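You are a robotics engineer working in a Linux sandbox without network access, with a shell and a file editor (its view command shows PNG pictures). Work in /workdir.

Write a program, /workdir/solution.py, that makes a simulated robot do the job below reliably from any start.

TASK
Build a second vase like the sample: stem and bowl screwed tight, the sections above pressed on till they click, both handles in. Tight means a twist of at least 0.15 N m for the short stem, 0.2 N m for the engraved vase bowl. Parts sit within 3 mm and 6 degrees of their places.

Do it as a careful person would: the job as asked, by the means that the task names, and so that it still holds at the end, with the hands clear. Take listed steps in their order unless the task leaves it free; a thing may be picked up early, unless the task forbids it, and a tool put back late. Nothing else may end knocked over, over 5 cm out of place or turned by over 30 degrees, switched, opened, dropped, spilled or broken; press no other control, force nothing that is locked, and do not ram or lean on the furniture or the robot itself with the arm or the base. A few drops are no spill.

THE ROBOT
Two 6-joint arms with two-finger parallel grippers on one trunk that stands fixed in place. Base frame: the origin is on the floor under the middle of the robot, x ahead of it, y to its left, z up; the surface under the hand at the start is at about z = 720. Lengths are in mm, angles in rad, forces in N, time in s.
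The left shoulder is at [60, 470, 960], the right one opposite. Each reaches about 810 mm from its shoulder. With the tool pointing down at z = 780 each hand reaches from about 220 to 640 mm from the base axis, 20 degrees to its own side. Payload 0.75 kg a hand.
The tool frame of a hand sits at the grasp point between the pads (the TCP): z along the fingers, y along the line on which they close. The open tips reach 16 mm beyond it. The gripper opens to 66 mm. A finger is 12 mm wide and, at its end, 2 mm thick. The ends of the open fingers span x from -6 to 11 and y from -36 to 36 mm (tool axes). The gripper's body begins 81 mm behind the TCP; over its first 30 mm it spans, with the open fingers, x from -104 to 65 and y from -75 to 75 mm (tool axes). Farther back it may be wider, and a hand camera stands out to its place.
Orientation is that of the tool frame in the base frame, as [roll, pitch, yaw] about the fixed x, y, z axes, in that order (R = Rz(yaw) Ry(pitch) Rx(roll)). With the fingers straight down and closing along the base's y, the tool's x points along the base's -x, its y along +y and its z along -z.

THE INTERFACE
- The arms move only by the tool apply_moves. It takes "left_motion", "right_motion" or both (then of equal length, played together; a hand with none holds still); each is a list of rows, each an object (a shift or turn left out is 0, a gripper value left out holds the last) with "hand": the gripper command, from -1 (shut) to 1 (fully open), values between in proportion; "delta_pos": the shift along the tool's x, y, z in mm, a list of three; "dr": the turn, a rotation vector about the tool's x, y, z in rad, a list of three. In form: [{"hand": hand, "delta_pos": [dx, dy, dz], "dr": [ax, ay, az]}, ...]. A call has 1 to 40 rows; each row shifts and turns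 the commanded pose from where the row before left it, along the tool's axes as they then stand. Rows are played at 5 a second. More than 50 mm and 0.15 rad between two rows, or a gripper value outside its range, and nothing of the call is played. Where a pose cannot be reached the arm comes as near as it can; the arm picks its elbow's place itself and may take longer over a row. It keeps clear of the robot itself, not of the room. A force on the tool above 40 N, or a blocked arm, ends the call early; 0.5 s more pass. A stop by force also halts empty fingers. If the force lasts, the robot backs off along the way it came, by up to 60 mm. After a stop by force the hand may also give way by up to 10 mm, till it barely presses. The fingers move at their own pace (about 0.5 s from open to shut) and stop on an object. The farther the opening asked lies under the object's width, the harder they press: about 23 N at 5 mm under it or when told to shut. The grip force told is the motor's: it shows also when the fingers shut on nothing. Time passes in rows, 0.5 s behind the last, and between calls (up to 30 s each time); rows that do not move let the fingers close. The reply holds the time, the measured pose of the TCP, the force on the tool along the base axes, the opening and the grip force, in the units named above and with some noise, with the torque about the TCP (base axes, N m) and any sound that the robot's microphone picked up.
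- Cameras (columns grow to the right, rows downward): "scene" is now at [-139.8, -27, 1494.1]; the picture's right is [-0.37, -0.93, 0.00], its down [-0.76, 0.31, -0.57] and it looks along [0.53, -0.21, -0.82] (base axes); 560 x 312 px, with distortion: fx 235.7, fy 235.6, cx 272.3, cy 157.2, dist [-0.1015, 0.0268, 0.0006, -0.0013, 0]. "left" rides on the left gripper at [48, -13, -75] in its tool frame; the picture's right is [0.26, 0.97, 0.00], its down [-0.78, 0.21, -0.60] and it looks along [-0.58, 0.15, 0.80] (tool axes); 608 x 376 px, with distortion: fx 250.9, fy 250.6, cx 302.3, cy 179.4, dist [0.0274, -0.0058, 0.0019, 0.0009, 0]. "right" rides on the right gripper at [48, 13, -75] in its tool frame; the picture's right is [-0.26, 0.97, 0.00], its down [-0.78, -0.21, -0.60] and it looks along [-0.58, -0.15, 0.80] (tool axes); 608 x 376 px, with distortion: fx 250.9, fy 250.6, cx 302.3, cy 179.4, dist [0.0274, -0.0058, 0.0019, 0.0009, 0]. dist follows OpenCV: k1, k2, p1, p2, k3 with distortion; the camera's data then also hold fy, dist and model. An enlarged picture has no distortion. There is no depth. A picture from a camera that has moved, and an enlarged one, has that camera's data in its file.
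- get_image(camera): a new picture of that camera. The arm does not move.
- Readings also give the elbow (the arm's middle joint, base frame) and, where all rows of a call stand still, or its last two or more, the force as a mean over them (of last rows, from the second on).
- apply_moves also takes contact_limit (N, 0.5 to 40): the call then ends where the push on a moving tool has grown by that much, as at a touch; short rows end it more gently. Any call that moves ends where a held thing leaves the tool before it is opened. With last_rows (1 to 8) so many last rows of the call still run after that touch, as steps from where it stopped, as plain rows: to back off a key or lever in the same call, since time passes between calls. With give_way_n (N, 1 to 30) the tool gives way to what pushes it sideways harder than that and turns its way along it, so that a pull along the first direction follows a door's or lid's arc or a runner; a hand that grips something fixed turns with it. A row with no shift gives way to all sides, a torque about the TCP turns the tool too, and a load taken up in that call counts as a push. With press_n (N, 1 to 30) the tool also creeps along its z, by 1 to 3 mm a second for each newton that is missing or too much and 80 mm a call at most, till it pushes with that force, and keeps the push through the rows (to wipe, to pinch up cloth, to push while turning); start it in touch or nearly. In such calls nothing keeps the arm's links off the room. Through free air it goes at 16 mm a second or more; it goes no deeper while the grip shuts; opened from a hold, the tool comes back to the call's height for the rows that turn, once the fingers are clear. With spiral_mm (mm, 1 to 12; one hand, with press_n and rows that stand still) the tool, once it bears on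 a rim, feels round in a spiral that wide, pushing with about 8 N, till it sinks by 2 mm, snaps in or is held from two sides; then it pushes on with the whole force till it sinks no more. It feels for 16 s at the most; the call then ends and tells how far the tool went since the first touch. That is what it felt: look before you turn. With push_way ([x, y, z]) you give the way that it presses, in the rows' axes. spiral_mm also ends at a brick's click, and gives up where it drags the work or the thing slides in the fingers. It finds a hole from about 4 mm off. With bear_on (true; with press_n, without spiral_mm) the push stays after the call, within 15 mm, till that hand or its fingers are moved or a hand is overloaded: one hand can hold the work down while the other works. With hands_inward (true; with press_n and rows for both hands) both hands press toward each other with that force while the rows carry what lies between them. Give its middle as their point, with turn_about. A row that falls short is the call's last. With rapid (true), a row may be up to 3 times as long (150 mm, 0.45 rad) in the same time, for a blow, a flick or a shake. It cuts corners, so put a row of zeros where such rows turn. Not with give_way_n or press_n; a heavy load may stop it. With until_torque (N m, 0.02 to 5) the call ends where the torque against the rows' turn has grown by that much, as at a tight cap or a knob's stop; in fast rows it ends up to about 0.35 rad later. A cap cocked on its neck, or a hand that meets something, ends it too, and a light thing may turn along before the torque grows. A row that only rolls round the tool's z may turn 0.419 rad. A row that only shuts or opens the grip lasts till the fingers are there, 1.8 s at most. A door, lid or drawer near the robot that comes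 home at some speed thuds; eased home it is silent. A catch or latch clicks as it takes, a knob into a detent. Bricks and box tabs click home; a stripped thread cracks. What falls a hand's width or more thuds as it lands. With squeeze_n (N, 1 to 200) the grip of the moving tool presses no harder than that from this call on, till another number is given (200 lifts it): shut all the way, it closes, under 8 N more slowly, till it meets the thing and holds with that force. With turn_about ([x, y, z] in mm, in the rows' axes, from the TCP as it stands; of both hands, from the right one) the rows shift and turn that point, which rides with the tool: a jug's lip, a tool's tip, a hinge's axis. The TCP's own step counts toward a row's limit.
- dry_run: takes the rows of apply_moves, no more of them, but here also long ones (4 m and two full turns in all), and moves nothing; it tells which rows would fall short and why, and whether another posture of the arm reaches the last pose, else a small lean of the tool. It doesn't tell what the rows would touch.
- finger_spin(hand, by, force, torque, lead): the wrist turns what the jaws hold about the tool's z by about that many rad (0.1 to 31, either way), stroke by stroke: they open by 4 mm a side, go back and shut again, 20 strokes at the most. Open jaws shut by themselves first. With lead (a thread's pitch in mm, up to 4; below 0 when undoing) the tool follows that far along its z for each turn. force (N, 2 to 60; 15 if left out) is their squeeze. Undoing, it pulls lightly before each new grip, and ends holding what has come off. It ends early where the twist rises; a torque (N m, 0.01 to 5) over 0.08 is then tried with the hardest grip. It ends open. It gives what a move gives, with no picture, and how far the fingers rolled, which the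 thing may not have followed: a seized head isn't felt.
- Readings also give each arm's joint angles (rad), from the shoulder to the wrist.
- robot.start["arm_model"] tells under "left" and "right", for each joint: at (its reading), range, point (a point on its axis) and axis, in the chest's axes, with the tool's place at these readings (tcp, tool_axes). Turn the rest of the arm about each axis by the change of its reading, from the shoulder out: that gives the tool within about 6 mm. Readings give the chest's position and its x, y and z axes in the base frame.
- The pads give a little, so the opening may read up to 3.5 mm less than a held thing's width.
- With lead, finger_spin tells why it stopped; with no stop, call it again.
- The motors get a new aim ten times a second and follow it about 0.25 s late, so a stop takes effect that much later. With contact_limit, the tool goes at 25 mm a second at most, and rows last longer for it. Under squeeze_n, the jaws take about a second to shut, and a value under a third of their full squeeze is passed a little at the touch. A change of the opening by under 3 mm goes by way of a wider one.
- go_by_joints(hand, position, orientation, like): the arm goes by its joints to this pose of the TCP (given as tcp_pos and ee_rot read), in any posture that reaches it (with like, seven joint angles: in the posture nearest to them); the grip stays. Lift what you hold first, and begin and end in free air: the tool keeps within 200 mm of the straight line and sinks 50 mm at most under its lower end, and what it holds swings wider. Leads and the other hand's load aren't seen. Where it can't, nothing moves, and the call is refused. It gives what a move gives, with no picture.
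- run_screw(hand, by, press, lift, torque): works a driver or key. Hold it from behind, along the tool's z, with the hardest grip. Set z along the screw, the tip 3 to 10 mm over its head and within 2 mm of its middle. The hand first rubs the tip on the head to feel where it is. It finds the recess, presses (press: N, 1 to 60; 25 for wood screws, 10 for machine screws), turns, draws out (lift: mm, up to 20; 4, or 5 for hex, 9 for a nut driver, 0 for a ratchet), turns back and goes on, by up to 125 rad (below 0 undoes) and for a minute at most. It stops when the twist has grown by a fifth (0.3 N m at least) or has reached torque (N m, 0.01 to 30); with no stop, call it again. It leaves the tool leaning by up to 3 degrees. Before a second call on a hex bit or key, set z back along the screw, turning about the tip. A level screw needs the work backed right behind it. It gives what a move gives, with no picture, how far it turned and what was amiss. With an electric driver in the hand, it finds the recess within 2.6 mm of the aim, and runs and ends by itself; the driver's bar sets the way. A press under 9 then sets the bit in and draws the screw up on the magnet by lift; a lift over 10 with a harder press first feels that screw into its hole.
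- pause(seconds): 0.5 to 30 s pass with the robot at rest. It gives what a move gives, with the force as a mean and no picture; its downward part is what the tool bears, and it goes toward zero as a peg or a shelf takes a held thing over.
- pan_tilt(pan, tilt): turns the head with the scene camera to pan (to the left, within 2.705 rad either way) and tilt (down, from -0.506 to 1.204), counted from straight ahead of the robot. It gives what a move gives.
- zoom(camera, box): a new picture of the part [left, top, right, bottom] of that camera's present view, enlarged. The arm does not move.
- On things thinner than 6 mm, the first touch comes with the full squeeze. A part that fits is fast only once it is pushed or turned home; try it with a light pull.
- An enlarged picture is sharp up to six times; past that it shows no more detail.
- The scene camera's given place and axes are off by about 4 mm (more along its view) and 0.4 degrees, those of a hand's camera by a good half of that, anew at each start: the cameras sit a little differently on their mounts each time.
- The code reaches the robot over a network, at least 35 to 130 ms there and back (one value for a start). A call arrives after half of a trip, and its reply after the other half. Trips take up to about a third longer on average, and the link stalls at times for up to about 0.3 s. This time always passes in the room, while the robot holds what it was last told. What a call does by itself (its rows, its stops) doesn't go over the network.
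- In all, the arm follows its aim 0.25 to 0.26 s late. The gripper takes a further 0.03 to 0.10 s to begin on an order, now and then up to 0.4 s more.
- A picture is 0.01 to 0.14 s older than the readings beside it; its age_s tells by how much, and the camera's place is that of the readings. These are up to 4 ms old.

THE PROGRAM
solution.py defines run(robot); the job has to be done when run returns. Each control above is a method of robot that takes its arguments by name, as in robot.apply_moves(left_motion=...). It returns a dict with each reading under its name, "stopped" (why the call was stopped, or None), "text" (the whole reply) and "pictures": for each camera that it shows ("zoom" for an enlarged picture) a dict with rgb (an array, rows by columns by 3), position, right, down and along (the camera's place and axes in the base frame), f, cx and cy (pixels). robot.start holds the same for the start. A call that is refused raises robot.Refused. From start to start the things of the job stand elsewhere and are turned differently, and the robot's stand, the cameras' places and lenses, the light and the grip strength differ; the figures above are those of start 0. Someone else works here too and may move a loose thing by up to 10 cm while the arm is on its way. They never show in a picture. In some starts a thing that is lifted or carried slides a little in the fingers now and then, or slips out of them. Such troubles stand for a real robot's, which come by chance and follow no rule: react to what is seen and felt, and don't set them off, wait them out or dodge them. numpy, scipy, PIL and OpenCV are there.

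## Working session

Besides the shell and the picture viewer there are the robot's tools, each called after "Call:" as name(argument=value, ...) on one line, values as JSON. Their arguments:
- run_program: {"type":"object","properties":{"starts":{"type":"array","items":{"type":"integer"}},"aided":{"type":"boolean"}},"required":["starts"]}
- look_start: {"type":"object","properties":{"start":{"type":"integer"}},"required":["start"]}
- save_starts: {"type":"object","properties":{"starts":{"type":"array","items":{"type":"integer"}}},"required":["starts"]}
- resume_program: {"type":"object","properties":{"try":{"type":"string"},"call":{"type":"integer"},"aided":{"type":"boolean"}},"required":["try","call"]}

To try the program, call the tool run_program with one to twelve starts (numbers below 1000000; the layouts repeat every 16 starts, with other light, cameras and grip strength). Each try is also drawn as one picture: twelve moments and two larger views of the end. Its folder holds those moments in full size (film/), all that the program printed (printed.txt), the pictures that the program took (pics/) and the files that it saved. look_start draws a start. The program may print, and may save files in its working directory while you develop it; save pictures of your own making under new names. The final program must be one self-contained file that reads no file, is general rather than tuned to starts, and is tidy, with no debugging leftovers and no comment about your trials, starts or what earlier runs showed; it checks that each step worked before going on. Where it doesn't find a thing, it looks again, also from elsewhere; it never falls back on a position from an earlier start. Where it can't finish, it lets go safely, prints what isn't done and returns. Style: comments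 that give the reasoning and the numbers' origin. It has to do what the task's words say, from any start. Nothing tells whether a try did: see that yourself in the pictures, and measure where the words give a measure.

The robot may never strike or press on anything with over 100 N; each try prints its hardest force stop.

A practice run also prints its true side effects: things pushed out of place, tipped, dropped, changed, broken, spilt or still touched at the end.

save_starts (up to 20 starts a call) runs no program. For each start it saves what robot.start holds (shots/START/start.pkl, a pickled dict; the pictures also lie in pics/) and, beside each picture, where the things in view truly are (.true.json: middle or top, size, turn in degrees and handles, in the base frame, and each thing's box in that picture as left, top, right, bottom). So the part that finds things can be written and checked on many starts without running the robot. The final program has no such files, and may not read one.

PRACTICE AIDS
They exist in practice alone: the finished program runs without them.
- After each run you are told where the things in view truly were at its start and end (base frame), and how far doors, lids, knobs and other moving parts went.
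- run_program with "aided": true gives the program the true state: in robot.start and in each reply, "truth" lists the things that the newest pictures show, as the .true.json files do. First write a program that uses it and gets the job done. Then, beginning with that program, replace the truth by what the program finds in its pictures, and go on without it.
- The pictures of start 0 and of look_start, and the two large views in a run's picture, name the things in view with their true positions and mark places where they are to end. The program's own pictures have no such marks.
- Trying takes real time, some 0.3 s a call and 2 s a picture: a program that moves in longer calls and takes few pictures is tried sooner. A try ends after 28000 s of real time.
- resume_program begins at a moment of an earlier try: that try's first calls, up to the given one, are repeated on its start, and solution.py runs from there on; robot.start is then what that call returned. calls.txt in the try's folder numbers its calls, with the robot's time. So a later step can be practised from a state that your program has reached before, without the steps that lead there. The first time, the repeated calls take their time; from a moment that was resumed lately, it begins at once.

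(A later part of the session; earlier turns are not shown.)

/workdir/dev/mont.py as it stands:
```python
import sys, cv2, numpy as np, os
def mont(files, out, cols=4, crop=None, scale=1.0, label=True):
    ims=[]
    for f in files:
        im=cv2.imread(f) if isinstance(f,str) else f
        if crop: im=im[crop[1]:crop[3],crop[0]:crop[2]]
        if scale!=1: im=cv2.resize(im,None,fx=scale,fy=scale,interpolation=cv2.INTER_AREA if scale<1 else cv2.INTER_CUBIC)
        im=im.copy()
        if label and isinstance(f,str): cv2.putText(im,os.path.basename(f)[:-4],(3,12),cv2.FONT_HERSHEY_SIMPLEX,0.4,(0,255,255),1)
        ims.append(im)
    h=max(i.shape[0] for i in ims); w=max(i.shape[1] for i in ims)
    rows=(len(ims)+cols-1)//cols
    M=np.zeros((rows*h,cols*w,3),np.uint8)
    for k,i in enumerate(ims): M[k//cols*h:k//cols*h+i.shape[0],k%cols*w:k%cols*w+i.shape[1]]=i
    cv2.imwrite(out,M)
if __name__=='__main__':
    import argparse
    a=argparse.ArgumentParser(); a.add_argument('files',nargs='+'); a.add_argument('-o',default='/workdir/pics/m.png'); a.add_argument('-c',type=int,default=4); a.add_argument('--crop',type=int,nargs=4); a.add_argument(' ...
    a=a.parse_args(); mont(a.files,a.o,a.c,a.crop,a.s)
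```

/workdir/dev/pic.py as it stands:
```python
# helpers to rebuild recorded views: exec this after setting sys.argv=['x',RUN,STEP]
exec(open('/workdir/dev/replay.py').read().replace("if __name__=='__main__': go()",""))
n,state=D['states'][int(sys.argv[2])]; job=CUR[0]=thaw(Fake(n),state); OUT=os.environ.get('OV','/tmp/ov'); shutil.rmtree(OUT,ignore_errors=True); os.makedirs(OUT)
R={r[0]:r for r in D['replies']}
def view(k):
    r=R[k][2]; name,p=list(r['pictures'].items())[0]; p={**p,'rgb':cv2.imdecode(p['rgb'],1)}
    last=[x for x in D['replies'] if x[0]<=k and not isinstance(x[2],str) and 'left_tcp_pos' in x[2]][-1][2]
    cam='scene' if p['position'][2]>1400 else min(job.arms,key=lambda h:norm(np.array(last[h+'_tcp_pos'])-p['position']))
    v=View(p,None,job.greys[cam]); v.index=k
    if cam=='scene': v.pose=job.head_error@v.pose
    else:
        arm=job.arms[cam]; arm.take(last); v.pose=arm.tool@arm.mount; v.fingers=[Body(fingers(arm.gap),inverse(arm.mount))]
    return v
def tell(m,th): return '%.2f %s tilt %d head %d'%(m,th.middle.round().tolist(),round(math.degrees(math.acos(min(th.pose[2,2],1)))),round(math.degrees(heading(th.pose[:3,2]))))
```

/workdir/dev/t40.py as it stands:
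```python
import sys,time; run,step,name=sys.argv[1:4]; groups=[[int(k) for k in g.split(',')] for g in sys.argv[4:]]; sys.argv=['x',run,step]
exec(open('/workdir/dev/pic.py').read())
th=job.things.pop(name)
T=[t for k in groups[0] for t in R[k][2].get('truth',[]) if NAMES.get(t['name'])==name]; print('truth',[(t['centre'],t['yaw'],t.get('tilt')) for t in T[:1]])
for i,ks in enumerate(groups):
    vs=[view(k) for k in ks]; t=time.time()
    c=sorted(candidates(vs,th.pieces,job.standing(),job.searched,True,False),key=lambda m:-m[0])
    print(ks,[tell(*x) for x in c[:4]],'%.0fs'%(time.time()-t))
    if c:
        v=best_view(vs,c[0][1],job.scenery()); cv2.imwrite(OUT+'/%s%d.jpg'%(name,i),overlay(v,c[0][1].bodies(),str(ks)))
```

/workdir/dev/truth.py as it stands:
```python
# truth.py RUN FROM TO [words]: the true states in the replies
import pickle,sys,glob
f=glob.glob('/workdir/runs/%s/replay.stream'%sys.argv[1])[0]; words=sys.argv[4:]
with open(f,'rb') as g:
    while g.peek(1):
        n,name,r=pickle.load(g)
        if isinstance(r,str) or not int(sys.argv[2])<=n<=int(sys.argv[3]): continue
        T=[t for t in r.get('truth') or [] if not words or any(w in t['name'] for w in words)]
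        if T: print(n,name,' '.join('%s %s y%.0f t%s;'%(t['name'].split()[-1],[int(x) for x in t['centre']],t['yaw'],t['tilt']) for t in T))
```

Call:
run_program(starts=[48,49,50,51,52,53,54,55,56,58,61,63], aided=true)

```text
start 48: the program ran to its end; ended at 2219 s after 976 calls; force stops 1, the hardest at 40 N; side effects: none; picture: runs/036_start48/film.png
truly, at the start (base frame, mm): vase foot middle [467.0, -11.0, 741.0], turned -84.0 degrees; black foot bead middle [481.0, 95.0, 725.0], turned 109.0 degrees; scroll handle middle [519.0, -257.0, 773.0], turned -98.0 degrees; scroll handle middle [464.0, -249.0, 773.0], turned -98.0 degrees; short stem middle [477.0, -99.0, 740.0], turned 179.0 degrees; engraved vase bowl middle [626.0, -154.0, 748.0], turned -176.0 degrees; copper band middle [375.0, 28.0, 731.0], turned 85.0 degrees; lugged shoulder middle [562.0, 83.0, 745.0], turned 176.0 degrees; copper collar middle [543.0, 6.0, 730.0], turned 76.0 degrees; black neck middle [503.0, 227.0, 741.0], turned 90.0 degrees; round knop middle [406.0, -151.0, 734.0], turned 1.0 degrees; fluted mouth middle [548.0, 166.0, 743.0], turned -94.0 degrees; sample vase middle [605.0, -315.0, 864.0], turned -90.0 degrees; handle block middle [493.0, -246.0, 732.0], turned -8.0 degrees; sample sign middle [525.0, -335.0, 733.0], turned -90.0 degrees; spanner middle [720.0, 100.0, 725.0], turned -85.0 degrees
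truly, at the end (base frame, mm): vase foot middle [392.0, 124.0, 741.0], turned -80.0 degrees; black foot bead middle [391.0, 123.0, 747.0], turned 65.0 degrees; scroll handle middle [365.0, 151.0, 905.0], turned 133.0 degrees; scroll handle middle [419.0, 96.0, 905.0], turned -46.0 degrees; short stem middle [392.0, 124.0, 772.0], turned 177.0 degrees; engraved vase bowl middle [392.0, 124.0, 810.0], turned -107.0 degrees; copper band middle [392.0, 124.0, 843.0], turned -109.0 degrees; lugged shoulder middle [392.0, 124.0, 873.0], turned -46.0 degrees; copper collar middle [392.0, 124.0, 902.0], turned -103.0 degrees; black neck middle [392.0, 124.0, 927.0], turned 137.0 degrees; round knop middle [392.0, 124.0, 956.0], turned -161.0 degrees; fluted mouth middle [392.0, 124.0, 986.0], turned -46.0 degrees; sample vase middle [605.0, -315.0, 864.0], turned -90.0 degrees
drops [10, 11]
638 add_handle (1,) Trouble: dropped on purpose
695 add_handle (1,) Trouble: the right arm stopped: stopped in row 1 (right hand): the force on the tool passed its limit at 40 N (the readings are from after the stop); the commanded pose is now the measured one
837 add_handle (2,) Trouble: dropped on purpose
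The vase is built.
 976 2219 END real 3213 cpu 375

start 49: the program ran to its end; ended at 2950 s after 1237 calls; force stops 0; side effects: none; picture: runs/036_start49/film.png
truly, at the start (base frame, mm): vase foot middle [375.0, -125.0, 741.0], turned 25.0 degrees; black foot bead middle [597.0, -67.0, 725.0], turned -107.0 degrees; scroll handle middle [436.0, -258.0, 773.0], turned -94.0 degrees; scroll handle middle [380.0, -254.0, 773.0], turned -94.0 degrees; short stem middle [462.0, 48.0, 740.0], turned -71.0 degrees; engraved vase bowl middle [562.0, -201.0, 748.0], turned 84.0 degrees; copper band middle [386.0, 24.0, 731.0], turned -52.0 degrees; lugged shoulder middle [405.0, 253.0, 745.0], turned 40.0 degrees; copper collar middle [531.0, 121.0, 730.0], turned 89.0 degrees; black neck middle [438.0, 173.0, 741.0], turned -13.0 degrees; round knop middle [358.0, -329.0, 734.0], turned -109.0 degrees; fluted mouth middle [481.0, -71.0, 743.0], turned 156.0 degrees; sample vase middle [555.0, -315.0, 864.0], turned -90.0 degrees; handle block middle [409.0, -249.0, 732.0], turned -4.0 degrees; sample sign middle [475.0, -335.0, 733.0], turned -90.0 degrees
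truly, at the end (base frame, mm): vase foot middle [389.0, 110.0, 741.0], turned 130.0 degrees; black foot bead middle [389.0, 111.0, 747.0], turned -113.0 degrees; scroll handle middle [394.0, -58.0, 725.0], turned -26.0 degrees; scroll handle middle [417.0, 83.0, 905.0], turned -44.0 degrees; short stem middle [389.0, 110.0, 772.0], turned -137.0 degrees; engraved vase bowl middle [389.0, 110.0, 810.0], turned -143.0 degrees; copper band middle [389.0, 110.0, 843.0], turned 30.0 degrees; lugged shoulder middle [389.0, 110.0, 873.0], turned 136.0 degrees; copper collar middle [389.0, 110.0, 902.0], turned 158.0 degrees; black neck middle [389.0, 110.0, 927.0], turned 128.0 degrees; round knop middle [389.0, 110.0, 956.0], turned -103.0 degrees; fluted mouth middle [389.0, 110.0, 986.0], turned -90.0 degrees; sample vase middle [555.0, -315.0, 864.0], turned -90.0 degrees
drops [10, 11, 5]
43 prepare () Trouble: the foot is not where it was
116 add ('bead',) Trouble: the right arm stopped: stopped in row 14 (right hand): the held thing left the tool; the commanded pose is now the measured one
189 add ('bead',) Trouble: something is in the way of the right hand
510 add ('shoulder',) Trouble: dropped on purpose
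733 add_handle (1,) Trouble: dropped on purpose
839 add_handle (1,) Trouble: the part does not come to rest over its place
879 add_handle (2,) Trouble: the pictures do not show the vase and its part where they should be
928 add_handle (2,) Trouble: dropped on purpose
969 add_handle (2,) Trouble: the pictures do not show the vase and its part where they should be
1000 add_handle (2,) Trouble: the left arm stopped: stopped in row 3 (left hand): the held thing left the tool; the commanded pose is now the measured one
1043 add_handle (2,) Trouble: the pictures do not show the vase and its part where they should be
1128 add_handle (2,) Trouble: something is in the way of the right hand
1178 add_handle (2,) Trouble: something is in the way of the right hand
1208 add_handle (2,) Trouble: something is in the way of the right hand
1234 add_handle (2,) Trouble: something is in the way of the right hand
Not done: put in the second handle; put the block back; check the vase
1237 2950 END real 4493 cpu 727

start 50: the program ran to its end; ended at 1830 s after 928 calls; force stops 0; side effects: tv handle1 on the floor; picture: runs/036_start50/film.png
truly, at the start (base frame, mm): vase foot middle [522.0, 40.0, 741.0], turned -105.0 degrees; black foot bead middle [336.0, -266.0, 725.0], turned 67.0 degrees; scroll handle middle [439.0, -132.0, 773.0], turned -117.0 degrees; scroll handle middle [389.0, -107.0, 773.0], turned -117.0 degrees; short stem middle [407.0, 40.0, 740.0], turned -83.0 degrees; engraved vase bowl middle [532.0, -89.0, 748.0], turned -120.0 degrees; copper band middle [323.0, 73.0, 731.0], turned -84.0 degrees; lugged shoulder middle [374.0, 284.0, 745.0], turned 25.0 degrees; copper collar middle [436.0, -21.0, 730.0], turned -113.0 degrees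; black neck middle [563.0, 345.0, 741.0], turned -119.0 degrees; round knop middle [463.0, 211.0, 734.0], turned -129.0 degrees; fluted mouth middle [321.0, 197.0, 743.0], turned -87.0 degrees; handle block middle [418.0, -113.0, 732.0], turned -27.0 degrees; sample vase middle [555.0, -215.0, 864.0], turned -90.0 degrees; sample sign middle [475.0, -235.0, 733.0], turned -90.0 degrees; spanner middle [670.0, 200.0, 725.0], turned -85.0 degrees
truly, at the end (base frame, mm): vase foot middle [325.0, 85.0, 741.0], turned -80.0 degrees; black foot bead middle [325.0, 85.0, 747.0], turned -17.0 degrees; scroll handle middle [334.0, 123.0, 905.0], turned 77.0 degrees; scroll handle middle [-81.0, -418.0, 5.0], turned 131.0 degrees; short stem middle [325.0, 85.0, 772.0], turned -25.0 degrees; engraved vase bowl middle [325.0, 85.0, 810.0], turned 77.0 degrees; copper band middle [325.0, 85.0, 843.0], turned 85.0 degrees; lugged shoulder middle [325.0, 85.0, 873.0], turned -103.0 degrees; copper collar middle [325.0, 85.0, 902.0], turned 88.0 degrees; black neck middle [325.0, 85.0, 927.0], turned 37.0 degrees; round knop middle [325.0, 85.0, 956.0], turned 41.0 degrees; fluted mouth middle [325.0, 85.0, 986.0], turned 78.0 degrees
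drops [10, 4]
376 add ('band',) Trouble: dropped on purpose
619 add_handle (1,) Trouble: dropped on purpose
856 add_handle (2,) Trouble: the part does not come to rest over its place
The vase is built.
 928 1830 END real 2549 cpu 218

start 51: the program ran to its end; ended at 1498 s after 455 calls; force stops 0; side effects: none; picture: runs/036_start51/film.png
truly, at the start (base frame, mm): vase foot middle [514.0, 129.0, 741.0], turned -98.0 degrees; black foot bead middle [309.0, 87.0, 725.0], turned -171.0 degrees; scroll handle middle [357.0, -77.0, 773.0], turned -113.0 degrees; scroll handle middle [306.0, -54.0, 773.0], turned -113.0 degrees; short stem middle [265.0, 186.0, 740.0], turned -132.0 degrees; engraved vase bowl middle [326.0, -204.0, 748.0], turned -176.0 degrees; copper band middle [424.0, 104.0, 731.0], turned -172.0 degrees; lugged shoulder middle [387.0, 238.0, 745.0], turned 10.0 degrees; copper collar middle [516.0, 311.0, 730.0], turned 99.0 degrees; black neck middle [512.0, 56.0, 741.0], turned -65.0 degrees; round knop middle [437.0, 35.0, 734.0], turned -18.0 degrees; fluted mouth middle [357.0, 367.0, 743.0], turned -163.0 degrees; sample vase middle [505.0, -165.0, 864.0], turned -90.0 degrees; handle block middle [334.0, -59.0, 732.0], turned -23.0 degrees; sample sign middle [425.0, -185.0, 733.0], turned -90.0 degrees; spanner middle [620.0, 250.0, 725.0], turned -85.0 degrees
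truly, at the end (base frame, mm): vase foot middle [297.0, 81.0, 741.0], turned -112.0 degrees; scroll handle middle [357.0, -77.0, 773.0], turned -113.0 degrees; scroll handle middle [306.0, -54.0, 773.0], turned -113.0 degrees; short stem middle [265.0, 186.0, 740.0], turned -132.0 degrees; engraved vase bowl middle [326.0, -204.0, 748.0], turned -176.0 degrees; copper band middle [424.0, 104.0, 731.0], turned -172.0 degrees; lugged shoulder middle [387.0, 238.0, 745.0], turned 10.0 degrees; copper collar middle [516.0, 311.0, 730.0], turned 99.0 degrees; black neck middle [512.0, 56.0, 741.0], turned -65.0 degrees; round knop middle [437.0, 35.0, 734.0], turned -18.0 degrees; fluted mouth middle [357.0, 367.0, 743.0], turned -163.0 degrees
drops [10, 6]
92 add ('bead',) Trouble: the left arm stopped: stopped in row 16 (left hand): the held thing left the tool; the commanded pose is now the measured one
Trouble: cannot find: bead
Trouble: cannot find: bead
Trouble: cannot find: bead
Trouble: cannot find: bead
Trouble: cannot find: bead
Trouble: cannot find: bead
Trouble: cannot find: bead
Trouble: cannot find: bead
Not done: put on the bead; put on the stem; screw the stem tight; put on the bowl; screw the bowl tight; put on the band; put on the shoulder; put on the collar; put on the neck; put on the knop; put on the mouth; put in the first handle; put in the second handle; put the block back; check the vase
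 455 1498 END real 1923 cpu 181

start 52: the program ran to its end; ended at 2031 s after 932 calls; force stops 0; side effects: none; picture: runs/036_start52/film.png
truly, at the start (base frame, mm): vase foot middle [542.0, -60.0, 741.0], turned -98.0 degrees; black foot bead middle [369.0, -150.0, 725.0], turned 7.0 degrees; scroll handle middle [412.0, -259.0, 773.0], turned -68.0 degrees; scroll handle middle [360.0, -280.0, 773.0], turned -68.0 degrees; short stem middle [472.0, 12.0, 740.0], turned 69.0 degrees; engraved vase bowl middle [523.0, -163.0, 748.0], turned -157.0 degrees; copper band middle [460.0, 148.0, 731.0], turned -164.0 degrees; lugged shoulder middle [564.0, 64.0, 745.0], turned 175.0 degrees; copper collar middle [583.0, 152.0, 730.0], turned -131.0 degrees; black neck middle [342.0, 173.0, 741.0], turned 10.0 degrees; round knop middle [444.0, -106.0, 734.0], turned 89.0 degrees; fluted mouth middle [423.0, 284.0, 743.0], turned 82.0 degrees; sample vase middle [555.0, -315.0, 864.0], turned -90.0 degrees; handle block middle [383.0, -263.0, 732.0], turned 22.0 degrees; sample sign middle [475.0, -335.0, 733.0], turned -90.0 degrees
truly, at the end (base frame, mm): vase foot middle [364.0, 106.0, 741.0], turned -113.0 degrees; black foot bead middle [364.0, 106.0, 747.0], turned 113.0 degrees; scroll handle middle [333.0, 130.0, 905.0], turned 142.0 degrees; scroll handle middle [395.0, 82.0, 905.0], turned -38.0 degrees; short stem middle [364.0, 106.0, 772.0], turned 0.0 degrees; engraved vase bowl middle [364.0, 106.0, 810.0], turned -68.0 degrees; copper band middle [364.0, 106.0, 843.0], turned -106.0 degrees; lugged shoulder middle [364.0, 106.0, 873.0], turned 142.0 degrees; copper collar middle [364.0, 106.0, 902.0], turned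 -71.0 degrees; black neck middle [364.0, 106.0, 927.0], turned 103.0 degrees; round knop middle [364.0, 106.0, 956.0], turned -76.0 degrees; fluted mouth middle [364.0, 106.0, 986.0], turned 142.0 degrees; sample vase middle [555.0, -315.0, 864.0], turned -90.0 degrees; handle block middle [388.0, -262.0, 732.0], turned 22.0 degrees; sample sign middle [475.0, -335.0, 733.0], turned -90.0 degrees
drops [11]
42 prepare () Trouble: the foot is not where it was
69 prepare () Trouble: the right arm stopped: stopped in row 8 (right hand): the held thing left the tool; the commanded pose is now the measured one
761 add_handle (2,) Trouble: dropped on purpose
820 add_handle (2,) Trouble: something is in the way of the right hand
The vase is built.
 932 2031 END real 2861 cpu 343

start 53: the program ran to its end; ended at 1532 s after 759 calls; force stops 0; side effects: tv handle0 on the floor; picture: runs/036_start53/film.png
truly, at the start (base frame, mm): vase foot middle [481.0, 83.0, 741.0], turned 111.0 degrees; black foot bead middle [394.0, -99.0, 725.0], turned 18.0 degrees; scroll handle middle [439.0, -17.0, 773.0], turned -74.0 degrees; scroll handle middle [385.0, -33.0, 773.0], turned -74.0 degrees; short stem middle [373.0, 114.0, 740.0], turned 153.0 degrees; engraved vase bowl middle [514.0, 313.0, 748.0], turned 9.0 degrees; copper band middle [269.0, 177.0, 731.0], turned 57.0 degrees; lugged shoulder middle [417.0, 272.0, 745.0], turned -104.0 degrees; copper collar middle [509.0, 230.0, 730.0], turned -83.0 degrees; black neck middle [405.0, 361.0, 741.0], turned -127.0 degrees; round knop middle [290.0, 284.0, 734.0], turned -80.0 degrees; fluted mouth middle [300.0, 405.0, 743.0], turned -80.0 degrees; sample vase middle [505.0, -165.0, 864.0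], turned -90.0 degrees; handle block middle [410.0, -18.0, 732.0], turned 16.0 degrees; sample sign middle [425.0, -185.0, 733.0], turned -90.0 degrees; hammer middle [660.0, -30.0, 736.0], turned -82.0 degrees
truly, at the end (base frame, mm): vase foot middle [288.0, 68.0, 741.0], turned 143.0 degrees; black foot bead middle [287.0, 67.0, 747.0], turned 16.0 degrees; scroll handle middle [295.0, 106.0, 905.0], turned 79.0 degrees; short stem middle [288.0, 68.0, 772.0], turned 175.0 degrees; engraved vase bowl middle [288.0, 68.0, 810.0], turned 105.0 degrees; copper band middle [288.0, 68.0, 843.0], turned -123.0 degrees; lugged shoulder middle [288.0, 68.0, 873.0], turned 79.0 degrees; copper collar middle [288.0, 68.0, 902.0], turned 74.0 degrees; black neck middle [288.0, 68.0, 927.0], turned 24.0 degrees; round knop middle [288.0, 68.0, 956.0], turned 91.0 degrees; fluted mouth middle [288.0, 68.0, 986.0], turned 80.0 degrees
drops [10]
567 add_handle (1,) Trouble: dropped on purpose
The vase is built.
 759 1532 END real 2022 cpu 176

start 54: the program ran to its end; ended at 2687 s after 1075 calls; force stops 0; side effects: none; picture: runs/036_start54/film.png
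truly, at the start (base frame, mm): vase foot middle [422.0, -29.0, 741.0], turned -85.0 degrees; black foot bead middle [399.0, -195.0, 725.0], turned -94.0 degrees; scroll handle middle [322.0, -221.0, 773.0], turned -76.0 degrees; scroll handle middle [267.0, -235.0, 773.0], turned -76.0 degrees; short stem middle [283.0, 6.0, 740.0], turned -4.0 degrees; engraved vase bowl middle [420.0, -127.0, 748.0], turned 86.0 degrees; copper band middle [312.0, -127.0, 731.0], turned 6.0 degrees; lugged shoulder middle [381.0, 164.0, 745.0], turned 25.0 degrees; copper collar middle [319.0, -50.0, 730.0], turned 99.0 degrees; black neck middle [389.0, 39.0, 741.0], turned -113.0 degrees; fluted mouth middle [276.0, 149.0, 743.0], turned 166.0 degrees; sample vase middle [455.0, -315.0, 864.0], turned -90.0 degrees; handle block middle [293.0, -221.0, 732.0], turned 14.0 degrees; sample sign middle [375.0, -335.0, 733.0], turned -90.0 degrees; spanner middle [570.0, 100.0, 725.0], turned -85.0 degrees; hammer middle [610.0, -180.0, 736.0], turned -82.0 degrees
truly, at the end (base frame, mm): vase foot middle [287.0, 117.0, 741.0], turned -6.0 degrees; black foot bead middle [286.0, 117.0, 747.0], turned 159.0 degrees; scroll handle middle [300.0, -29.0, 725.0], turned -179.0 degrees; scroll handle middle [293.0, 156.0, 905.0], turned 80.0 degrees; short stem middle [287.0, 117.0, 772.0], turned 38.0 degrees; engraved vase bowl middle [287.0, 117.0, 810.0], turned -101.0 degrees; copper band middle [287.0, 117.0, 843.0], turned 2.0 degrees; lugged shoulder middle [287.0, 117.0, 873.0], turned 80.0 degrees; copper collar middle [287.0, 117.0, 902.0], turned -58.0 degrees; black neck middle [287.0, 117.0, 927.0], turned 71.0 degrees; round knop middle [287.0, 117.0, 956.0], turned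 -77.0 degrees; fluted mouth middle [287.0, 117.0, 986.0], turned -9.0 degrees; sample vase middle [455.0, -315.0, 864.0], turned -90.0 degrees; sample sign middle [375.0, -335.0, 733.0], turned -90.0 degrees; empty sachet middle [512.0, 552.0, 721.0], its own corners [[512.0, 591.0, 722.0], [504.0, 510.0, 721.0], [549.0, 560.0, 720.0], [549.0, 560.0, 720.0]], 100% lying open; handle block middle [298.0, -220.0, 732.0], turned 14.0 degrees
drops [11]
250 add ('bowl',) Trouble: the right arm stopped: stopped in row 23 (right hand): the held thing left the tool; the commanded pose is now the measured one
652 add_handle (1,) Trouble: the right arm stopped: stopped in row 4 (right hand): the held thing left the tool; the commanded pose is now the measured one
806 add_handle (2,) Trouble: the right hand lost its load
839 add_handle (2,) Trouble: something is in the way of the left hand
876 add_handle (2,) Trouble: something is in the way of the left hand
905 add_handle (2,) Trouble: something is in the way of the left hand
937 add_handle (2,) Trouble: something is in the way of the left hand
970 add_handle (2,) Trouble: something is in the way of the left hand
1007 add_handle (2,) Trouble: something is in the way of the left hand
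1042 add_handle (2,) Trouble: something is in the way of the left hand
1071 add_handle (2,) Trouble: something is in the way of the left hand
Not done: put in the second handle; put the block back; check the vase
1075 2687 END real 3934 cpu 612

start 55: the program ran to its end; ended at 1553 s after 745 calls; force stops 0; side effects: tv knop is still touched; picture: runs/036_start55/film.png
truly, at the start (base frame, mm): vase foot middle [397.0, 107.0, 741.0], turned 58.0 degrees; black foot bead middle [490.0, 86.0, 725.0], turned 131.0 degrees; scroll handle middle [345.0, -68.0, 773.0], turned -101.0 degrees; scroll handle middle [290.0, -58.0, 773.0], turned -101.0 degrees; short stem middle [263.0, 46.0, 740.0], turned -37.0 degrees; engraved vase bowl middle [465.0, -10.0, 748.0], turned -42.0 degrees; copper band middle [279.0, 235.0, 731.0], turned 143.0 degrees; lugged shoulder middle [382.0, 458.0, 745.0], turned 88.0 degrees; copper collar middle [330.0, 356.0, 730.0], turned 100.0 degrees; black neck middle [425.0, 195.0, 741.0], turned -110.0 degrees; round knop middle [286.0, 106.0, 734.0], turned -37.0 degrees; fluted mouth middle [414.0, 284.0, 743.0], turned 3.0 degrees; sample vase middle [455.0, -165.0, 864.0], turned -90.0 degrees; handle block middle [319.0, -56.0, 732.0], turned -11.0 degrees; spanner middle [570.0, 250.0, 725.0], turned -85.0 degrees; sample sign middle [375.0, -185.0, 733.0], turned -90.0 degrees
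truly, at the end (base frame, mm): vase foot middle [351.0, 96.0, 741.0], turned -91.0 degrees; black foot bead middle [351.0, 96.0, 747.0], turned -10.0 degrees; scroll handle middle [345.0, -68.0, 773.0], turned -101.0 degrees; scroll handle middle [290.0, -58.0, 773.0], turned -101.0 degrees; short stem middle [351.0, 96.0, 772.0], turned 132.0 degrees; engraved vase bowl middle [351.0, 96.0, 810.0], turned -142.0 degrees; copper band middle [351.0, 96.0, 843.0], turned 145.0 degrees; lugged shoulder middle [351.0, 96.0, 873.0], turned 63.0 degrees; copper collar middle [351.0, 96.0, 902.0], turned 80.0 degrees; black neck middle [351.0, 96.0, 927.0], turned -154.0 degrees; round knop middle [273.0, -501.0, 1072.0], turned 166.0 degrees; fluted mouth middle [414.0, 284.0, 743.0], turned 3.0 degrees
drops [10]
530 add ('knop',) Trouble: the knop is not where it was
622 add ('knop',) Trouble: something is in the way of the right hand
641 add ('knop',) Trouble: the fingers stopped at 34 mm instead of 29
Trouble: there is no place for the knop
680 add ('knop',) Trouble: the part does not come to rest over its place
699 add ('knop',) Trouble: the fingers stopped at 38 mm instead of 29
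Trouble: there is no place for the knop
711 add ('knop',) Trouble: the pictures do not show the vase and its part where they should be
739 add ('knop',) Trouble: the pictures do not show the vase and its part where they should be
Not done: put on the knop; put on the mouth; put in the first handle; put in the second handle; put the block back; check the vase
 745 1552 END real 2100 cpu 137

start 56: the program ran to its end; ended at 3472 s after 969 calls; force stops 0; side effects: none; picture: runs/036_start56/film.png
truly, at the start (base frame, mm): vase foot middle [487.0, 88.0, 741.0], turned 175.0 degrees; black foot bead middle [445.0, -11.0, 725.0], turned 63.0 degrees; scroll handle middle [400.0, -97.0, 773.0], turned -89.0 degrees; scroll handle middle [344.0, -99.0, 773.0], turned -89.0 degrees; short stem middle [318.0, 49.0, 740.0], turned 122.0 degrees; engraved vase bowl middle [580.0, 238.0, 748.0], turned 124.0 degrees; copper band middle [377.0, 254.0, 731.0], turned -149.0 degrees; lugged shoulder middle [464.0, 341.0, 745.0], turned 2.0 degrees; copper collar middle [507.0, 254.0, 730.0], turned 3.0 degrees; black neck middle [558.0, 313.0, 741.0], turned -14.0 degrees; round knop middle [412.0, 135.0, 734.0], turned -158.0 degrees; fluted mouth middle [447.0, 442.0, 743.0], turned -94.0 degrees; handle block middle [372.0, -91.0, 732.0], turned 1.0 degrees; sample vase middle [555.0, -165.0, 864.0], turned -90.0 degrees; sample sign middle [475.0, -185.0, 733.0], turned -90.0 degrees; spanner middle [670.0, 250.0, 725.0], turned -85.0 degrees
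truly, at the end (base frame, mm): vase foot middle [353.0, 111.0, 741.0], turned 78.0 degrees; black foot bead middle [353.0, 111.0, 747.0], turned -56.0 degrees; scroll handle middle [394.0, -133.0, 739.0], turned -14.0 degrees; scroll handle middle [343.0, -100.0, 773.0], turned -89.0 degrees; short stem middle [353.0, 111.0, 772.0], turned 43.0 degrees; engraved vase bowl middle [353.0, 111.0, 810.0], turned 45.0 degrees; copper band middle [353.0, 111.0, 843.0], turned -166.0 degrees; lugged shoulder middle [353.0, 111.0, 873.0], turned -116.0 degrees; copper collar middle [353.0, 111.0, 902.0], turned -16.0 degrees; black neck middle [353.0, 111.0, 927.0], turned -47.0 degrees; round knop middle [353.0, 111.0, 956.0], turned 124.0 degrees; fluted mouth middle [353.0, 111.0, 986.0], turned -161.0 degrees
truly, parts that move: vice screw bar turns from 0 (shut) to 200 (open) degrees: 0 at the start, 0 to 0 on the way, 0 at the end
drops [10, 1]
98 add ('bead',) Trouble: dropped on purpose
594 add_handle (1,) Trouble: dropped on purpose
Trouble: cannot find: handle
Trouble: cannot find: handle
Trouble: cannot find: handle
Trouble: cannot find: handle
Trouble: cannot find: handle
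Trouble: cannot find: handle
Trouble: cannot find: handle
Trouble: cannot find: handle
Not done: put in the first handle; put in the second handle; put the block back; check the vase
 969 3472 END real 5722 cpu 1421

start 58: the program ran to its end; ended at 2522 s after 914 calls; force stops 0; side effects: none; picture: runs/036_start58/film.png
truly, at the start (base frame, mm): vase foot middle [437.0, 90.0, 741.0], turned 53.0 degrees; black foot bead middle [239.0, 37.0, 725.0], turned 172.0 degrees; scroll handle middle [292.0, -97.0, 773.0], turned -82.0 degrees; scroll handle middle [237.0, -105.0, 773.0], turned -82.0 degrees; short stem middle [401.0, 187.0, 740.0], turned 153.0 degrees; engraved vase bowl middle [407.0, -30.0, 748.0], turned -25.0 degrees; copper band middle [282.0, 256.0, 731.0], turned 8.0 degrees; lugged shoulder middle [462.0, 316.0, 745.0], turned 24.0 degrees; copper collar middle [328.0, 141.0, 730.0], turned 117.0 degrees; black neck middle [253.0, 186.0, 741.0], turned -65.0 degrees; round knop middle [305.0, 52.0, 734.0], turned -128.0 degrees; fluted mouth middle [365.0, 432.0, 743.0], turned -55.0 degrees; sample vase middle [455.0, -165.0, 864.0], turned -90.0 degrees; handle block middle [264.0, -94.0, 732.0], turned 8.0 degrees; sample sign middle [375.0, -185.0, 733.0], turned -90.0 degrees; spanner middle [570.0, 250.0, 725.0], turned -85.0 degrees
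truly, at the end (base frame, mm): vase foot middle [345.0, 141.0, 741.0], turned 104.0 degrees; black foot bead middle [345.0, 141.0, 747.0], turned -153.0 degrees; scroll handle middle [359.0, 177.0, 905.0], turned 69.0 degrees; scroll handle middle [304.0, -63.0, 725.0], turned 54.0 degrees; short stem middle [345.0, 141.0, 772.0], turned 111.0 degrees; engraved vase bowl middle [345.0, 141.0, 810.0], turned 107.0 degrees; copper band middle [345.0, 141.0, 843.0], turned 137.0 degrees; lugged shoulder middle [345.0, 141.0, 873.0], turned -111.0 degrees; copper collar middle [345.0, 141.0, 902.0], turned -52.0 degrees; black neck middle [345.0, 141.0, 927.0], turned -24.0 degrees; round knop middle [345.0, 141.0, 956.0], turned 65.0 degrees; fluted mouth middle [345.0, 141.0, 986.0], turned 70.0 degrees; sample vase middle [455.0, -165.0, 864.0], turned -90.0 degrees
drops [11, 0, 5]
60 prepare () Trouble: dropped on purpose
436 add ('shoulder',) Trouble: dropped on purpose
527 add ('neck',) Trouble: the neck is not where it was
751 add_handle (2,) Trouble: dropped on purpose
Trouble: cannot find: handle
781 add_handle (2,) Trouble: no hand gets at the handle
809 add_handle (2,) Trouble: no hand gets at the handle
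819 add_handle (2,) Trouble: no hand gets at the handle
830 add_handle (2,) Trouble: no hand gets at the handle
846 add_handle (2,) Trouble: no hand gets at the handle
861 add_handle (2,) Trouble: no hand gets at the handle
Trouble: cannot find: handle
Not done: put in the second handle; put the block back; check the vase
 914 2522 END real 4055 cpu 792

start 61: the program ran to its end; ended at 3574 s after 1092 calls; force stops 0; side effects: none; picture: runs/036_start61/film.png
truly, at the start (base frame, mm): vase foot middle [367.0, -48.0, 741.0], turned -113.0 degrees; black foot bead middle [429.0, 76.0, 725.0], turned 122.0 degrees; scroll handle middle [306.0, -264.0, 773.0], turned -80.0 degrees; scroll handle middle [251.0, -274.0, 773.0], turned -80.0 degrees; short stem middle [456.0, -20.0, 740.0], turned -84.0 degrees; engraved vase bowl middle [331.0, -150.0, 748.0], turned -150.0 degrees; copper band middle [332.0, 89.0, 731.0], turned -20.0 degrees; lugged shoulder middle [281.0, 264.0, 745.0], turned -110.0 degrees; copper collar middle [493.0, 65.0, 730.0], turned 6.0 degrees; black neck middle [387.0, 222.0, 741.0], turned -61.0 degrees; round knop middle [297.0, 169.0, 734.0], turned -2.0 degrees; fluted mouth middle [270.0, -33.0, 743.0], turned 34.0 degrees; sample vase middle [455.0, -315.0, 864.0], turned -90.0 degrees; handle block middle [278.0, -262.0, 732.0], turned 10.0 degrees; sample sign middle [375.0, -335.0, 733.0], turned -90.0 degrees; hammer middle [610.0, -180.0, 736.0], turned -82.0 degrees
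truly, at the end (base frame, mm): vase foot middle [321.0, 75.0, 741.0], turned -90.0 degrees; black foot bead middle [321.0, 75.0, 747.0], turned 125.0 degrees; scroll handle middle [337.0, 111.0, 905.0], turned 67.0 degrees; scroll handle middle [289.0, -266.0, 734.0], turned -94.0 degrees; short stem middle [321.0, 75.0, 772.0], turned -69.0 degrees; engraved vase bowl middle [321.0, 75.0, 810.0], turned -101.0 degrees; copper band middle [321.0, 75.0, 843.0], turned 147.0 degrees; lugged shoulder middle [321.0, 75.0, 873.0], turned 67.0 degrees; copper collar middle [321.0, 75.0, 902.0], turned 175.0 degrees; black neck middle [321.0, 75.0, 927.0], turned 110.0 degrees; round knop middle [321.0, 75.0, 956.0], turned 43.0 degrees; fluted mouth middle [321.0, 75.0, 986.0], turned -114.0 degrees; sample vase middle [455.0, -315.0, 864.0], turned -90.0 degrees; sample sign middle [375.0, -335.0, 733.0], turned -90.0 degrees; empty sachet middle [512.0, 552.0, 721.0], its own corners [[512.0, 591.0, 722.0], [504.0, 510.0, 721.0], [549.0, 560.0, 720.0], [549.0, 560.0, 720.0]], 100% lying open
drops [11]
318 screw ('bowl',) Trouble: the fingers stopped at 57 mm instead of 52
755 add_handle (2,) Trouble: dropped on purpose
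Trouble: cannot find: handle
Trouble: cannot find: handle
Trouble: cannot find: handle
Trouble: cannot find: handle
Trouble: cannot find: handle
Trouble: cannot find: handle
Trouble: cannot find: handle
Trouble: cannot find: handle
Not done: put in the second handle; put the block back; check the vase
1092 3574 END real 5778 cpu 1267

start 63: the program ran to its end; ended at 3525 s after 1046 calls; force stops 0; side effects: none; picture: runs/036_start63/film.png
truly, at the start (base frame, mm): vase foot middle [443.0, 120.0, 741.0], turned 18.0 degrees; black foot bead middle [305.0, -79.0, 725.0], turned 14.0 degrees; scroll handle middle [305.0, -174.0, 773.0], turned -87.0 degrees; scroll handle middle [249.0, -178.0, 773.0], turned -87.0 degrees; short stem middle [401.0, 382.0, 740.0], turned -123.0 degrees; engraved vase bowl middle [425.0, -24.0, 748.0], turned 81.0 degrees; copper band middle [334.0, 146.0, 731.0], turned 70.0 degrees; lugged shoulder middle [462.0, 232.0, 745.0], turned -55.0 degrees; copper collar middle [232.0, 199.0, 730.0], turned 57.0 degrees; black neck middle [306.0, 29.0, 741.0], turned 121.0 degrees; round knop middle [308.0, 266.0, 734.0], turned 133.0 degrees; fluted mouth middle [312.0, 349.0, 743.0], turned 60.0 degrees; sample vase middle [455.0, -215.0, 864.0], turned -90.0 degrees; handle block middle [277.0, -169.0, 732.0], turned 3.0 degrees; sample sign middle [375.0, -235.0, 733.0], turned -90.0 degrees; spanner middle [570.0, 200.0, 725.0], turned -85.0 degrees
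truly, at the end (base frame, mm): vase foot middle [282.0, 52.0, 741.0], turned 174.0 degrees; black foot bead middle [282.0, 52.0, 747.0], turned -163.0 degrees; scroll handle middle [290.0, -172.0, 749.0], turned 152.0 degrees; scroll handle middle [248.0, -179.0, 773.0], turned -87.0 degrees; short stem middle [282.0, 52.0, 772.0], turned -19.0 degrees; engraved vase bowl middle [282.0, 52.0, 810.0], turned -12.0 degrees; copper band middle [282.0, 52.0, 843.0], turned -90.0 degrees; lugged shoulder middle [282.0, 52.0, 873.0], turned -113.0 degrees; copper collar middle [282.0, 52.0, 902.0], turned -11.0 degrees; black neck middle [282.0, 52.0, 927.0], turned 118.0 degrees; round knop middle [282.0, 52.0, 956.0], turned -156.0 degrees; fluted mouth middle [282.0, 52.0, 986.0], turned 22.0 degrees; sample vase middle [455.0, -215.0, 864.0], turned -90.0 degrees
truly, parts that move: vice screw bar turns from 0 (shut) to 200 (open) degrees: 0 at the start, 0 to 0 on the way, 0 at the end
drops [10, 8]
516 add ('knop',) Trouble: the left arm stopped: stopped in row 16 (left hand): the held thing left the tool; the commanded pose is now the measured one
543 add ('knop',) Trouble: the left hand lost its load
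652 add_handle (1,) Trouble: dropped on purpose
Trouble: cannot find: handle
Trouble: cannot find: handle
Trouble: cannot find: handle
Trouble: cannot find: handle
Trouble: cannot find: handle
Trouble: cannot find: handle
Trouble: cannot find: handle
Trouble: cannot find: handle
Not done: put in the first handle; put in the second handle; put the block back; check the vase
1046 3525 END real 5482 cpu 1007
```

```bash
cd /workdir; for s in 48 49 50 52 53 54 56 58 61 63; do echo "== $s"; grep -E "DROP|left the tool|lost its" runs/036_start$s/log.txt | grep -v "^ *[0-9]* *[0-9]* #" | cut -c1-100; done; echo; awk '$1>=85 && $1<=135' runs/036_start51/log.txt | grep -v "confirm" | cut -c1-200 | head -30; python3 dev/truth.py 036_start51 88 460 bead | awk '{$1="";$2=""; print}' | uniq -c | head
```

```text
== 48
 636 1305  DROP 10 [ 425. -159.  757.] vase [389. 117. 723.]
 835 1868  DROP 11 [ 427. -105.  756.] vase [394. 124. 723.]
== 49
 116  318  TROUBLE the right arm stopped: stopped in row 14 (right hand): the held thing left the to
 508 1038  DROP 5 [424. 226. 813.] vase [388. 126. 722.]
 731 1482  DROP 10 [353.   9. 827.] vase [385. 128. 722.]
 926 1912  DROP 11 [367. -88. 753.] vase [389. 118. 723.]
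1000 2181  TROUBLE the left arm stopped: stopped in row 3 (left hand): the held thing left the tool;
== 50
 374  775  DROP 4 [397. 138. 813.] vase [322.  81. 719.]
 617 1210  DROP 10 [387.  17. 765.] vase [320.  83. 721.]
== 52
  69  208  TROUBLE the right arm stopped: stopped in row 8 (right hand): the held thing left the too
 759 1516  DROP 11 [357. -56. 770.] vase [367. 105. 722.]
== 53
 565 1078  DROP 10 [317. -22. 828.] vase [294.  66. 724.]
== 54
 250  523  TROUBLE the right arm stopped: stopped in row 23 (right hand): the held thing left the to
 652 1295  TROUBLE the right arm stopped: stopped in row 4 (right hand): the held thing left the too
 806 1672  TROUBLE the right hand lost its load play < send < follow < _dropping < go < come_over
== 56
  96  236  DROP 1 [441.  49. 738.] vase [351. 111. 720.]
 592 1093  DROP 10 [397. -29. 761.] vase [351. 118. 725.]
== 58
  58  173  DROP 0 [411. 105. 723.] vase [411. 105. 723.]
 434  842  DROP 5 [404. 228. 830.] vase [345. 140. 720.]
 749 1498  DROP 11 [266. -27. 753.] vase [343. 139. 722.]
== 61
 753 1440  DROP 11 [305. -90. 776.] vase [324.  72. 722.]
== 63
 516 1033  TROUBLE the left arm stopped: stopped in row 16 (left hand): the held thing left the tool
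 543 1101  TROUBLE the left hand lost its load play < send < follow < retreat < rise < take
 650 1305  DROP 10 [274. -99. 777.] vase [281.  57. 723.]

  86  237       settle 5 calls [ 0.23 -0.65 -1.14] [0.1 0.3 0.1] elbow 1.50
  88  240       lower 12.7 [ 0.32 -0.52  0.5 ] F [-3.2  1.8  0.5]
  89  241       close gap 35.6 of 35.3 hold [ 3.71  0.12 19.63]
  90  243       skim 39 load height 14 max 73 end 65
  91  246 # apply_moves stopped in row 16 (left hand): the held thing left the tool; the commanded pose is now the measured one
  92  247 # go_by_joints heard: thud
  92  247  TROUBLE the left arm stopped: stopped in row 16 (left hand): the held thing left the tool; the commanded pose is now the measured one play < send < follow < travel < _dropping < go
  92  247  RECOVER
 101  258    seek found [] missing ['bead']
 101  258    on top set() match -0.02
 103  272    seek found [] missing ['bead']
 105  279    seek found [] missing ['bead']
 107  287    seek found [] missing ['bead']
 111  306    seek found [] missing ['bead']
 113  310    seek found [] missing ['bead']
 116  321    seek found [] missing ['bead']
 119  335    seek found [] missing ['bead']
 121  339    seek found [] missing ['bead']
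 123  345    seek found [] missing ['bead']
 126  358    seek found [] missing ['bead']
 128  361    seek found [] missing ['bead']
 131  374    seek found [] missing ['bead']
 133  382    seek found [] missing ['bead']
      1   bead [455, 186, 725] y-145 t0;
      1   bead [456, 187, 725] y-145 t0;
      1   bead [454, 189, 741] y-145 t0;
      1   bead [241, 135, 739] y180 t90;
    364   bead [158, 159, 51] y-175 t180;
```

```bash
cd /workdir; awk '$1>=525' runs/036_start55/log.txt | grep -v "confirm [sbfm]" | cut -c1-190 | head -75
```

```text
 525 1000     observe  vase 446:0.87 top 131:0.95 fing 0.70 part 247:0.93 slid [ 0.   0.1 -0.1] vase [ 0.1 -0.1 -0.1] cam [2.2 0.7 3.3] rel [-0.04  0.16] z 185.3 tilt 0.2
 528 1006 STEP 11 put on the knop real 1296
 528 1006   take knop left lean -0.00 cost 0.0
 530 1011    confirm knop False match 0.00 moved  err 
 530 1011  TROUBLE the knop is not where it was seize < seize < take < fetch < add < logged
 530 1011  RECOVER
 539 1031    seek found [('knop', [551.0, 114.0, 735.0], 'tilt 97')] missing []
 539 1031   examine knop {'centre': [550.0, 111.0, 734.0], 'yaw': -72.0, 'tilt': 0}
 546 1063    joint 3 views 0.37@125 0.36@126 0.34@127 0.31@125 0.29@131 0.29@123 0.29@125
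 546 1063    seek found [('knop', [556.0, 114.0, 730.0], 'tilt 125')] missing []
 546 1063   take knop left lean -0.76 cost 4.3
 549 1082    confirm knop True match 0.47 moved [-0.9 -2.  -0.7] err [-6.9  2.9]
 559 1101       settle 10 calls [ 0.08 -0.48 -2.12] [ 0.2  0.3 -0.2] elbow 0.85
 563 1107       lower 42.1 [-3.72  1.08 -0.98] F [-5.4  3.8  1.1]
 564 1109       close gap 29.3 of 28.8 hold [-2.19  0.44  3.4 ]
 565 1110   hand_over knop from left
 566 1110       regard 0.65 [-2.98  0.47  6.52] [-2.4 -2.9  2.3]
 566 1110    meeting cost 3.1 [ 391.68   61.6  1023.52] [-0.56 -0.82 -0.11]
 566 1110       skim 128 load height 27 max 300 end 300
 569 1125       regard 0.66 [-0.81  2.8  -1.48] [ 6.  11.7 -6.4]
 571 1134       track 0.48 [3.96 3.95 1.57] [ 4.4 -0.5 -0.3]
 572 1134       disagree [ 4.67  5.15 -0.37] [ 1.   2.4 -1.3] change [ 4.67  5.15 -0.37] last 0.45 [283.  96.]
 574 1139       track 0.49 [-0.78 -0.82  2.35] [ 0.4  5.4 -1.5]
 575 1139       disagree [4.46 4.06 0.91] [ 2.8  6.6 -2.2] change [-0.22 -1.09  1.27] last 0.46 [327. 119.]
 577 1143       track 0.51 [-1.69 -0.59  2.27] [ 1.6 -0.6 -1.5]
 578 1143       disagree [2.25 3.4  4.93] [ 2.3  8.6 -3.8] change [-2.24 -0.66  3.99] last 0.45 [309. 111.]
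 581 1148       close gap 32.7 of 28.8 hold [12.53  0.47 19.3 ]
 586 1162       regard 0.48 [-1.04 -1.85  1.46] [ 4.2 17.8 -4.5]
 586 1162       skim 75 load height 307 max 307 end 248
 588 1178    watch left True moved far 240 slope 0.14
 589 1178       regard 0.44 [-1.17 -0.88  2.43] [-1.3  3.9  0.8]
 592 1180     observe first vase 357:0.88 top 344:0.88 fing 0.66 part 184:0.53 slid [ 2.   0.6 -2.6] vase [-2.1  0.1  1.3] cam [-0.9  1.1 -0.7] rel [-2.37 -0.09] z 235.0 tilt 4.2
 595 1186       settle 3 calls [ 0.03 -0.   -0.03] [ 0.1 -0.5 -0.3] elbow 0.95
 597 1186     observe  vase 292:0.89 top 280:0.89 fing 0.66 part 185:0.56 slid [ 1.   0.1 -1.4] vase [-0.1 -0.1  0.2] cam [-0.9  0.8 -0.5] rel [-2.18  0.04] z 229.6 tilt 2.8
 612 1213       settle 15 calls [ 0.43 -0.25 -1.78] [ 0.1 -0.5 -0.3] elbow 0.98
 614 1213     observe  vase 341:0.91 top 328:0.91 fing 0.65 part 179:0.56 slid [-0.4  0.   0.4] vase [ 0.2 -0.3 -0.3] cam [-0.6  0.5 -1.1] rel [-0.62  0.52] z 232.4 tilt 1.2
 618 1220       stir 0.3 [ 0.15  0.59 -0.15] F [0.7 0.3 4.7]
 619 1224       stir 0.6 [ 0.5   0.16 -0.19] F [-0.3  1.2  3.7]
 621 1228       stir 1.0 [ 1.76 -0.36 -0.91] F [-1.3 -4.   3.6]
 622 1231       stir 1.5 [ 0.06 -0.75 -0.04] F [ 0.  -1.4  5. ]
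 622 1231       lower 9.9 [2.55 0.17 5.42] F [ 0.  -1.4  5. ]
 622 1231  TROUBLE something is in the way of the right hand lower < lower < insert < add < logged
 622 1231  RECOVER
 623 1233   hand_over knop from right
 624 1233       regard 0.65 [-3.83 -1.27  4.81] [ 1.4 -8.6  0. ]
 624 1233    meeting cost 4.5 [ 312.22 -131.28  998.67] [ 0.87 -0.11 -0.49]
 625 1241       skim 83 load height 253 max 263 end 263
 628 1252       regard 0.68 [-1.95 -1.24  2.87] [ 0.7 -0.9  0.7]
 631 1262       track 0.62 [1.97 1.58 1.82] [ 0.5 -0.2 -0.7]
 632 1262       disagree [2.19 1.17 1.14] [ 0.3 -0.1 -0.5] change [2.19 1.17 1.14] last 0.50 [262. 124.]
 634 1267       track 0.64 [ 0.26 -0.32 -0.37] [-0.   0.3 -0.1]
 635 1267       disagree [2.28 1.04 1.31] [ 0.4 -0.1 -0.7] change [ 0.1  -0.12  0.17] last 0.56 [279. 129.]
 637 1271       track 0.58 [ 0.26 -0.34 -1.29] [-0.2  0.3  0.3]
 638 1271       disagree [1.97 1.14 1.48] [ 0.5 -0.2 -0.7] change [-0.31  0.1   0.18] last 0.54 [253. 136.]
 641 1281       close gap 34.2 of 28.8 hold None
 641 1281  TROUBLE the fingers stopped at 34 mm instead of 29 close_on < close_on < hand_over < hand_over < retrieve < fetch
 641 1281  RECOVER
 643 1285  RECOVER
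 645 1297       skim 141 load height 271 max 271 end 249
 648 1323    watch left True moved far 239 slope 0.15
 649 1323       regard 0.55 [ 1.37  3.52 -3.76] [-4.5 -9.7  5.7]
 652 1326     observe first vase 367:0.91 top 333:0.90 fing 0.63 part 253:0.57 slid [ 1.9  0.8 -2.1] vase [ 0.4 -0.1  2.1] cam [-2.1  0.6 -1.2] rel [-0.1 -4. ] z 236.6 tilt 7.0
 655 1332       settle 3 calls [-0.09  0.12 -1.43] [ 0.4  0.5 -0. ] elbow 1.30
 657 1332     observe  vase 309:0.91 top 292:0.91 fing 0.61 part 239:0.55 slid [ 1.2 -1.7 -1.1] vase [ 0.3  0.  -0.2] cam [-1.7 -0.  -1.7] rel [ 2.09 -2.69] z 231.3 tilt 5.5
 662 1339       settle 5 calls [0.08 0.41 0.31] [ 0.5  0.4 -0.3] elbow 1.31
 664 1339     observe  vase 250:0.89 top 235:0.89 fing 0.62 part 212:0.64 slid [ 1.1 -0.8 -1. ] vase [ 0.3 -0.  -0.1] cam [-0.3 -0.7 -2. ] rel [ 0.96 -2.87] z 229.4 tilt 4.9
 667 1345       settle 3 calls [-0.21  0.12 -0.36] [ 0.5  0.4 -0. ] elbow 1.34
 669 1345     observe  vase 336:0.90 top 323:0.89 fing 0.64 part 214:0.52 slid [ 0.7  0.9 -2.2] vase [-0.  -0.1  0.2] cam [-1.5 -0.1 -1.3] rel [ 0.07 -3.37] z 230.8 tilt 7.4
 673 1351       settle 4 calls [ 0.39 -0.4  -0.63] [0.2 0.3 0.1] elbow 1.42
 675 1351     observe  vase 312:0.93 top 299:0.93 fing 0.63 part 228:0.57 slid [ 2.4  2.  -3.7] vase [ 0.4 -0.2 -0.2] cam [-1.4  0.2 -1.2] rel [-1.88 -5.03] z 230.1 tilt 13.1
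 678 1357       settle 3 calls [-0.2  -0.29 -0.34] [0.5 0.4 0.1] elbow 1.51
 680 1357     observe  vase 299:0.93 top 286:0.93 fing 0.57 part 264:0.56 slid [-1.5  0.7  1.3] vase [ 0.2 -0.3 -0.2] cam [-1.6  0.1 -1.3] rel [-0.5   1.08] z 231.6 tilt 3.1
 680 1357  TROUBLE the part does not come to rest over its place insert < add < logged
 680 1357  RECOVER
 681 1360   hand_over knop from right
```

```bash
cd /workdir; export OMP_NUM_THREADS=1 OPENBLAS_NUM_THREADS=1; grep -n zoom runs/036_start55/calls.txt | awk -F: '$1>=528 && $1<=550' | cut -d: -f1 | tr '\n' ' '; OV=/tmp/ov1 python3 dev/t40.py 036_start55 11 knop 534,535,536,537,538,539 541 544 546 549 2>&1 | cut -c1-260; python3 dev/mont.py /tmp/ov1/knop*.jpg -c 3 -s 0.8; for s in 50 53; do grep -A12 "DROP 10" runs/036_start$s/log.txt | grep -v confirm | cut -c1-150; done
```

```text
530 534 535 536 537 538 539 542 544 546 549 truth [([550.0, 111.0, 734.0], -72.0, 0)]
[534, 535, 536, 537, 538, 539] ['0.70 [545.0, 112.0, 736.0] tilt 80 head -176', '0.70 [545.0, 112.0, 736.0] tilt 80 head -178', '0.69 [549.0, 115.0, 733.0] tilt 123 head 99', '0.68 [553.0, 113.0, 734.0] tilt 0 head -74'] 5s
Traceback (most recent call last):
  File "/workdir/dev/t40.py", line 6, in <module>
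    vs=[view(k) for k in ks]; t=time.time()
        ~~~~^^^
  File "<string>", line 6, in view
IndexError: list index out of range
 617 1210  DROP 10 [387.  17. 765.] vase [320.  83. 721.]
 619 1215  TROUBLE dropped on purpose _dropping < go < come_over < insert < add_handle < logged
 619 1215  RECOVER
 627 1224    seek found [('handle', [388.0, -33.0, 725.0], 'tilt 90')] missing []
 627 1224   examine handle {}
 631 1271    joint 2 views 0.90@91 0.38@91 0.37@102 0.36@84 0.33@102 0.28@87 0.22@99
 631 1271    seek found [('handle', [392.0, -33.0, 720.0], 'tilt 91')] missing []
 635 1311    watch right True moved far 241 slope 0.16
 638 1312     observe first vase 677:0.83 top 314:0.91 fing 0.72 vase [-2.9 -1.3  4.8] cam [-0.3  1.7  4.6] rel [0.18 0.08] z 243.7 tilt 0.4
 565 1078  DROP 10 [317. -22. 828.] vase [294.  66. 724.]
 566 1079 # apply_moves heard: thud
 567 1082  TROUBLE dropped on purpose _dropping < go < come_over < insert < add_handle < logged
 567 1082  RECOVER
 575 1092    seek found [('handle', [298.0, -184.0, 735.0], 'tilt 103')] missing []
 575 1092   examine handle {}
 581 1141    joint 3 views 0.79@91 0.70@93 0.25@88 0.24@84 0.23@84 0.20@98 0.18@97
 581 1141    seek found [('handle', [306.0, -184.0, 723.0], 'tilt 91')] missing []
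 585 1182    watch right True moved far 241 slope 0.16
```

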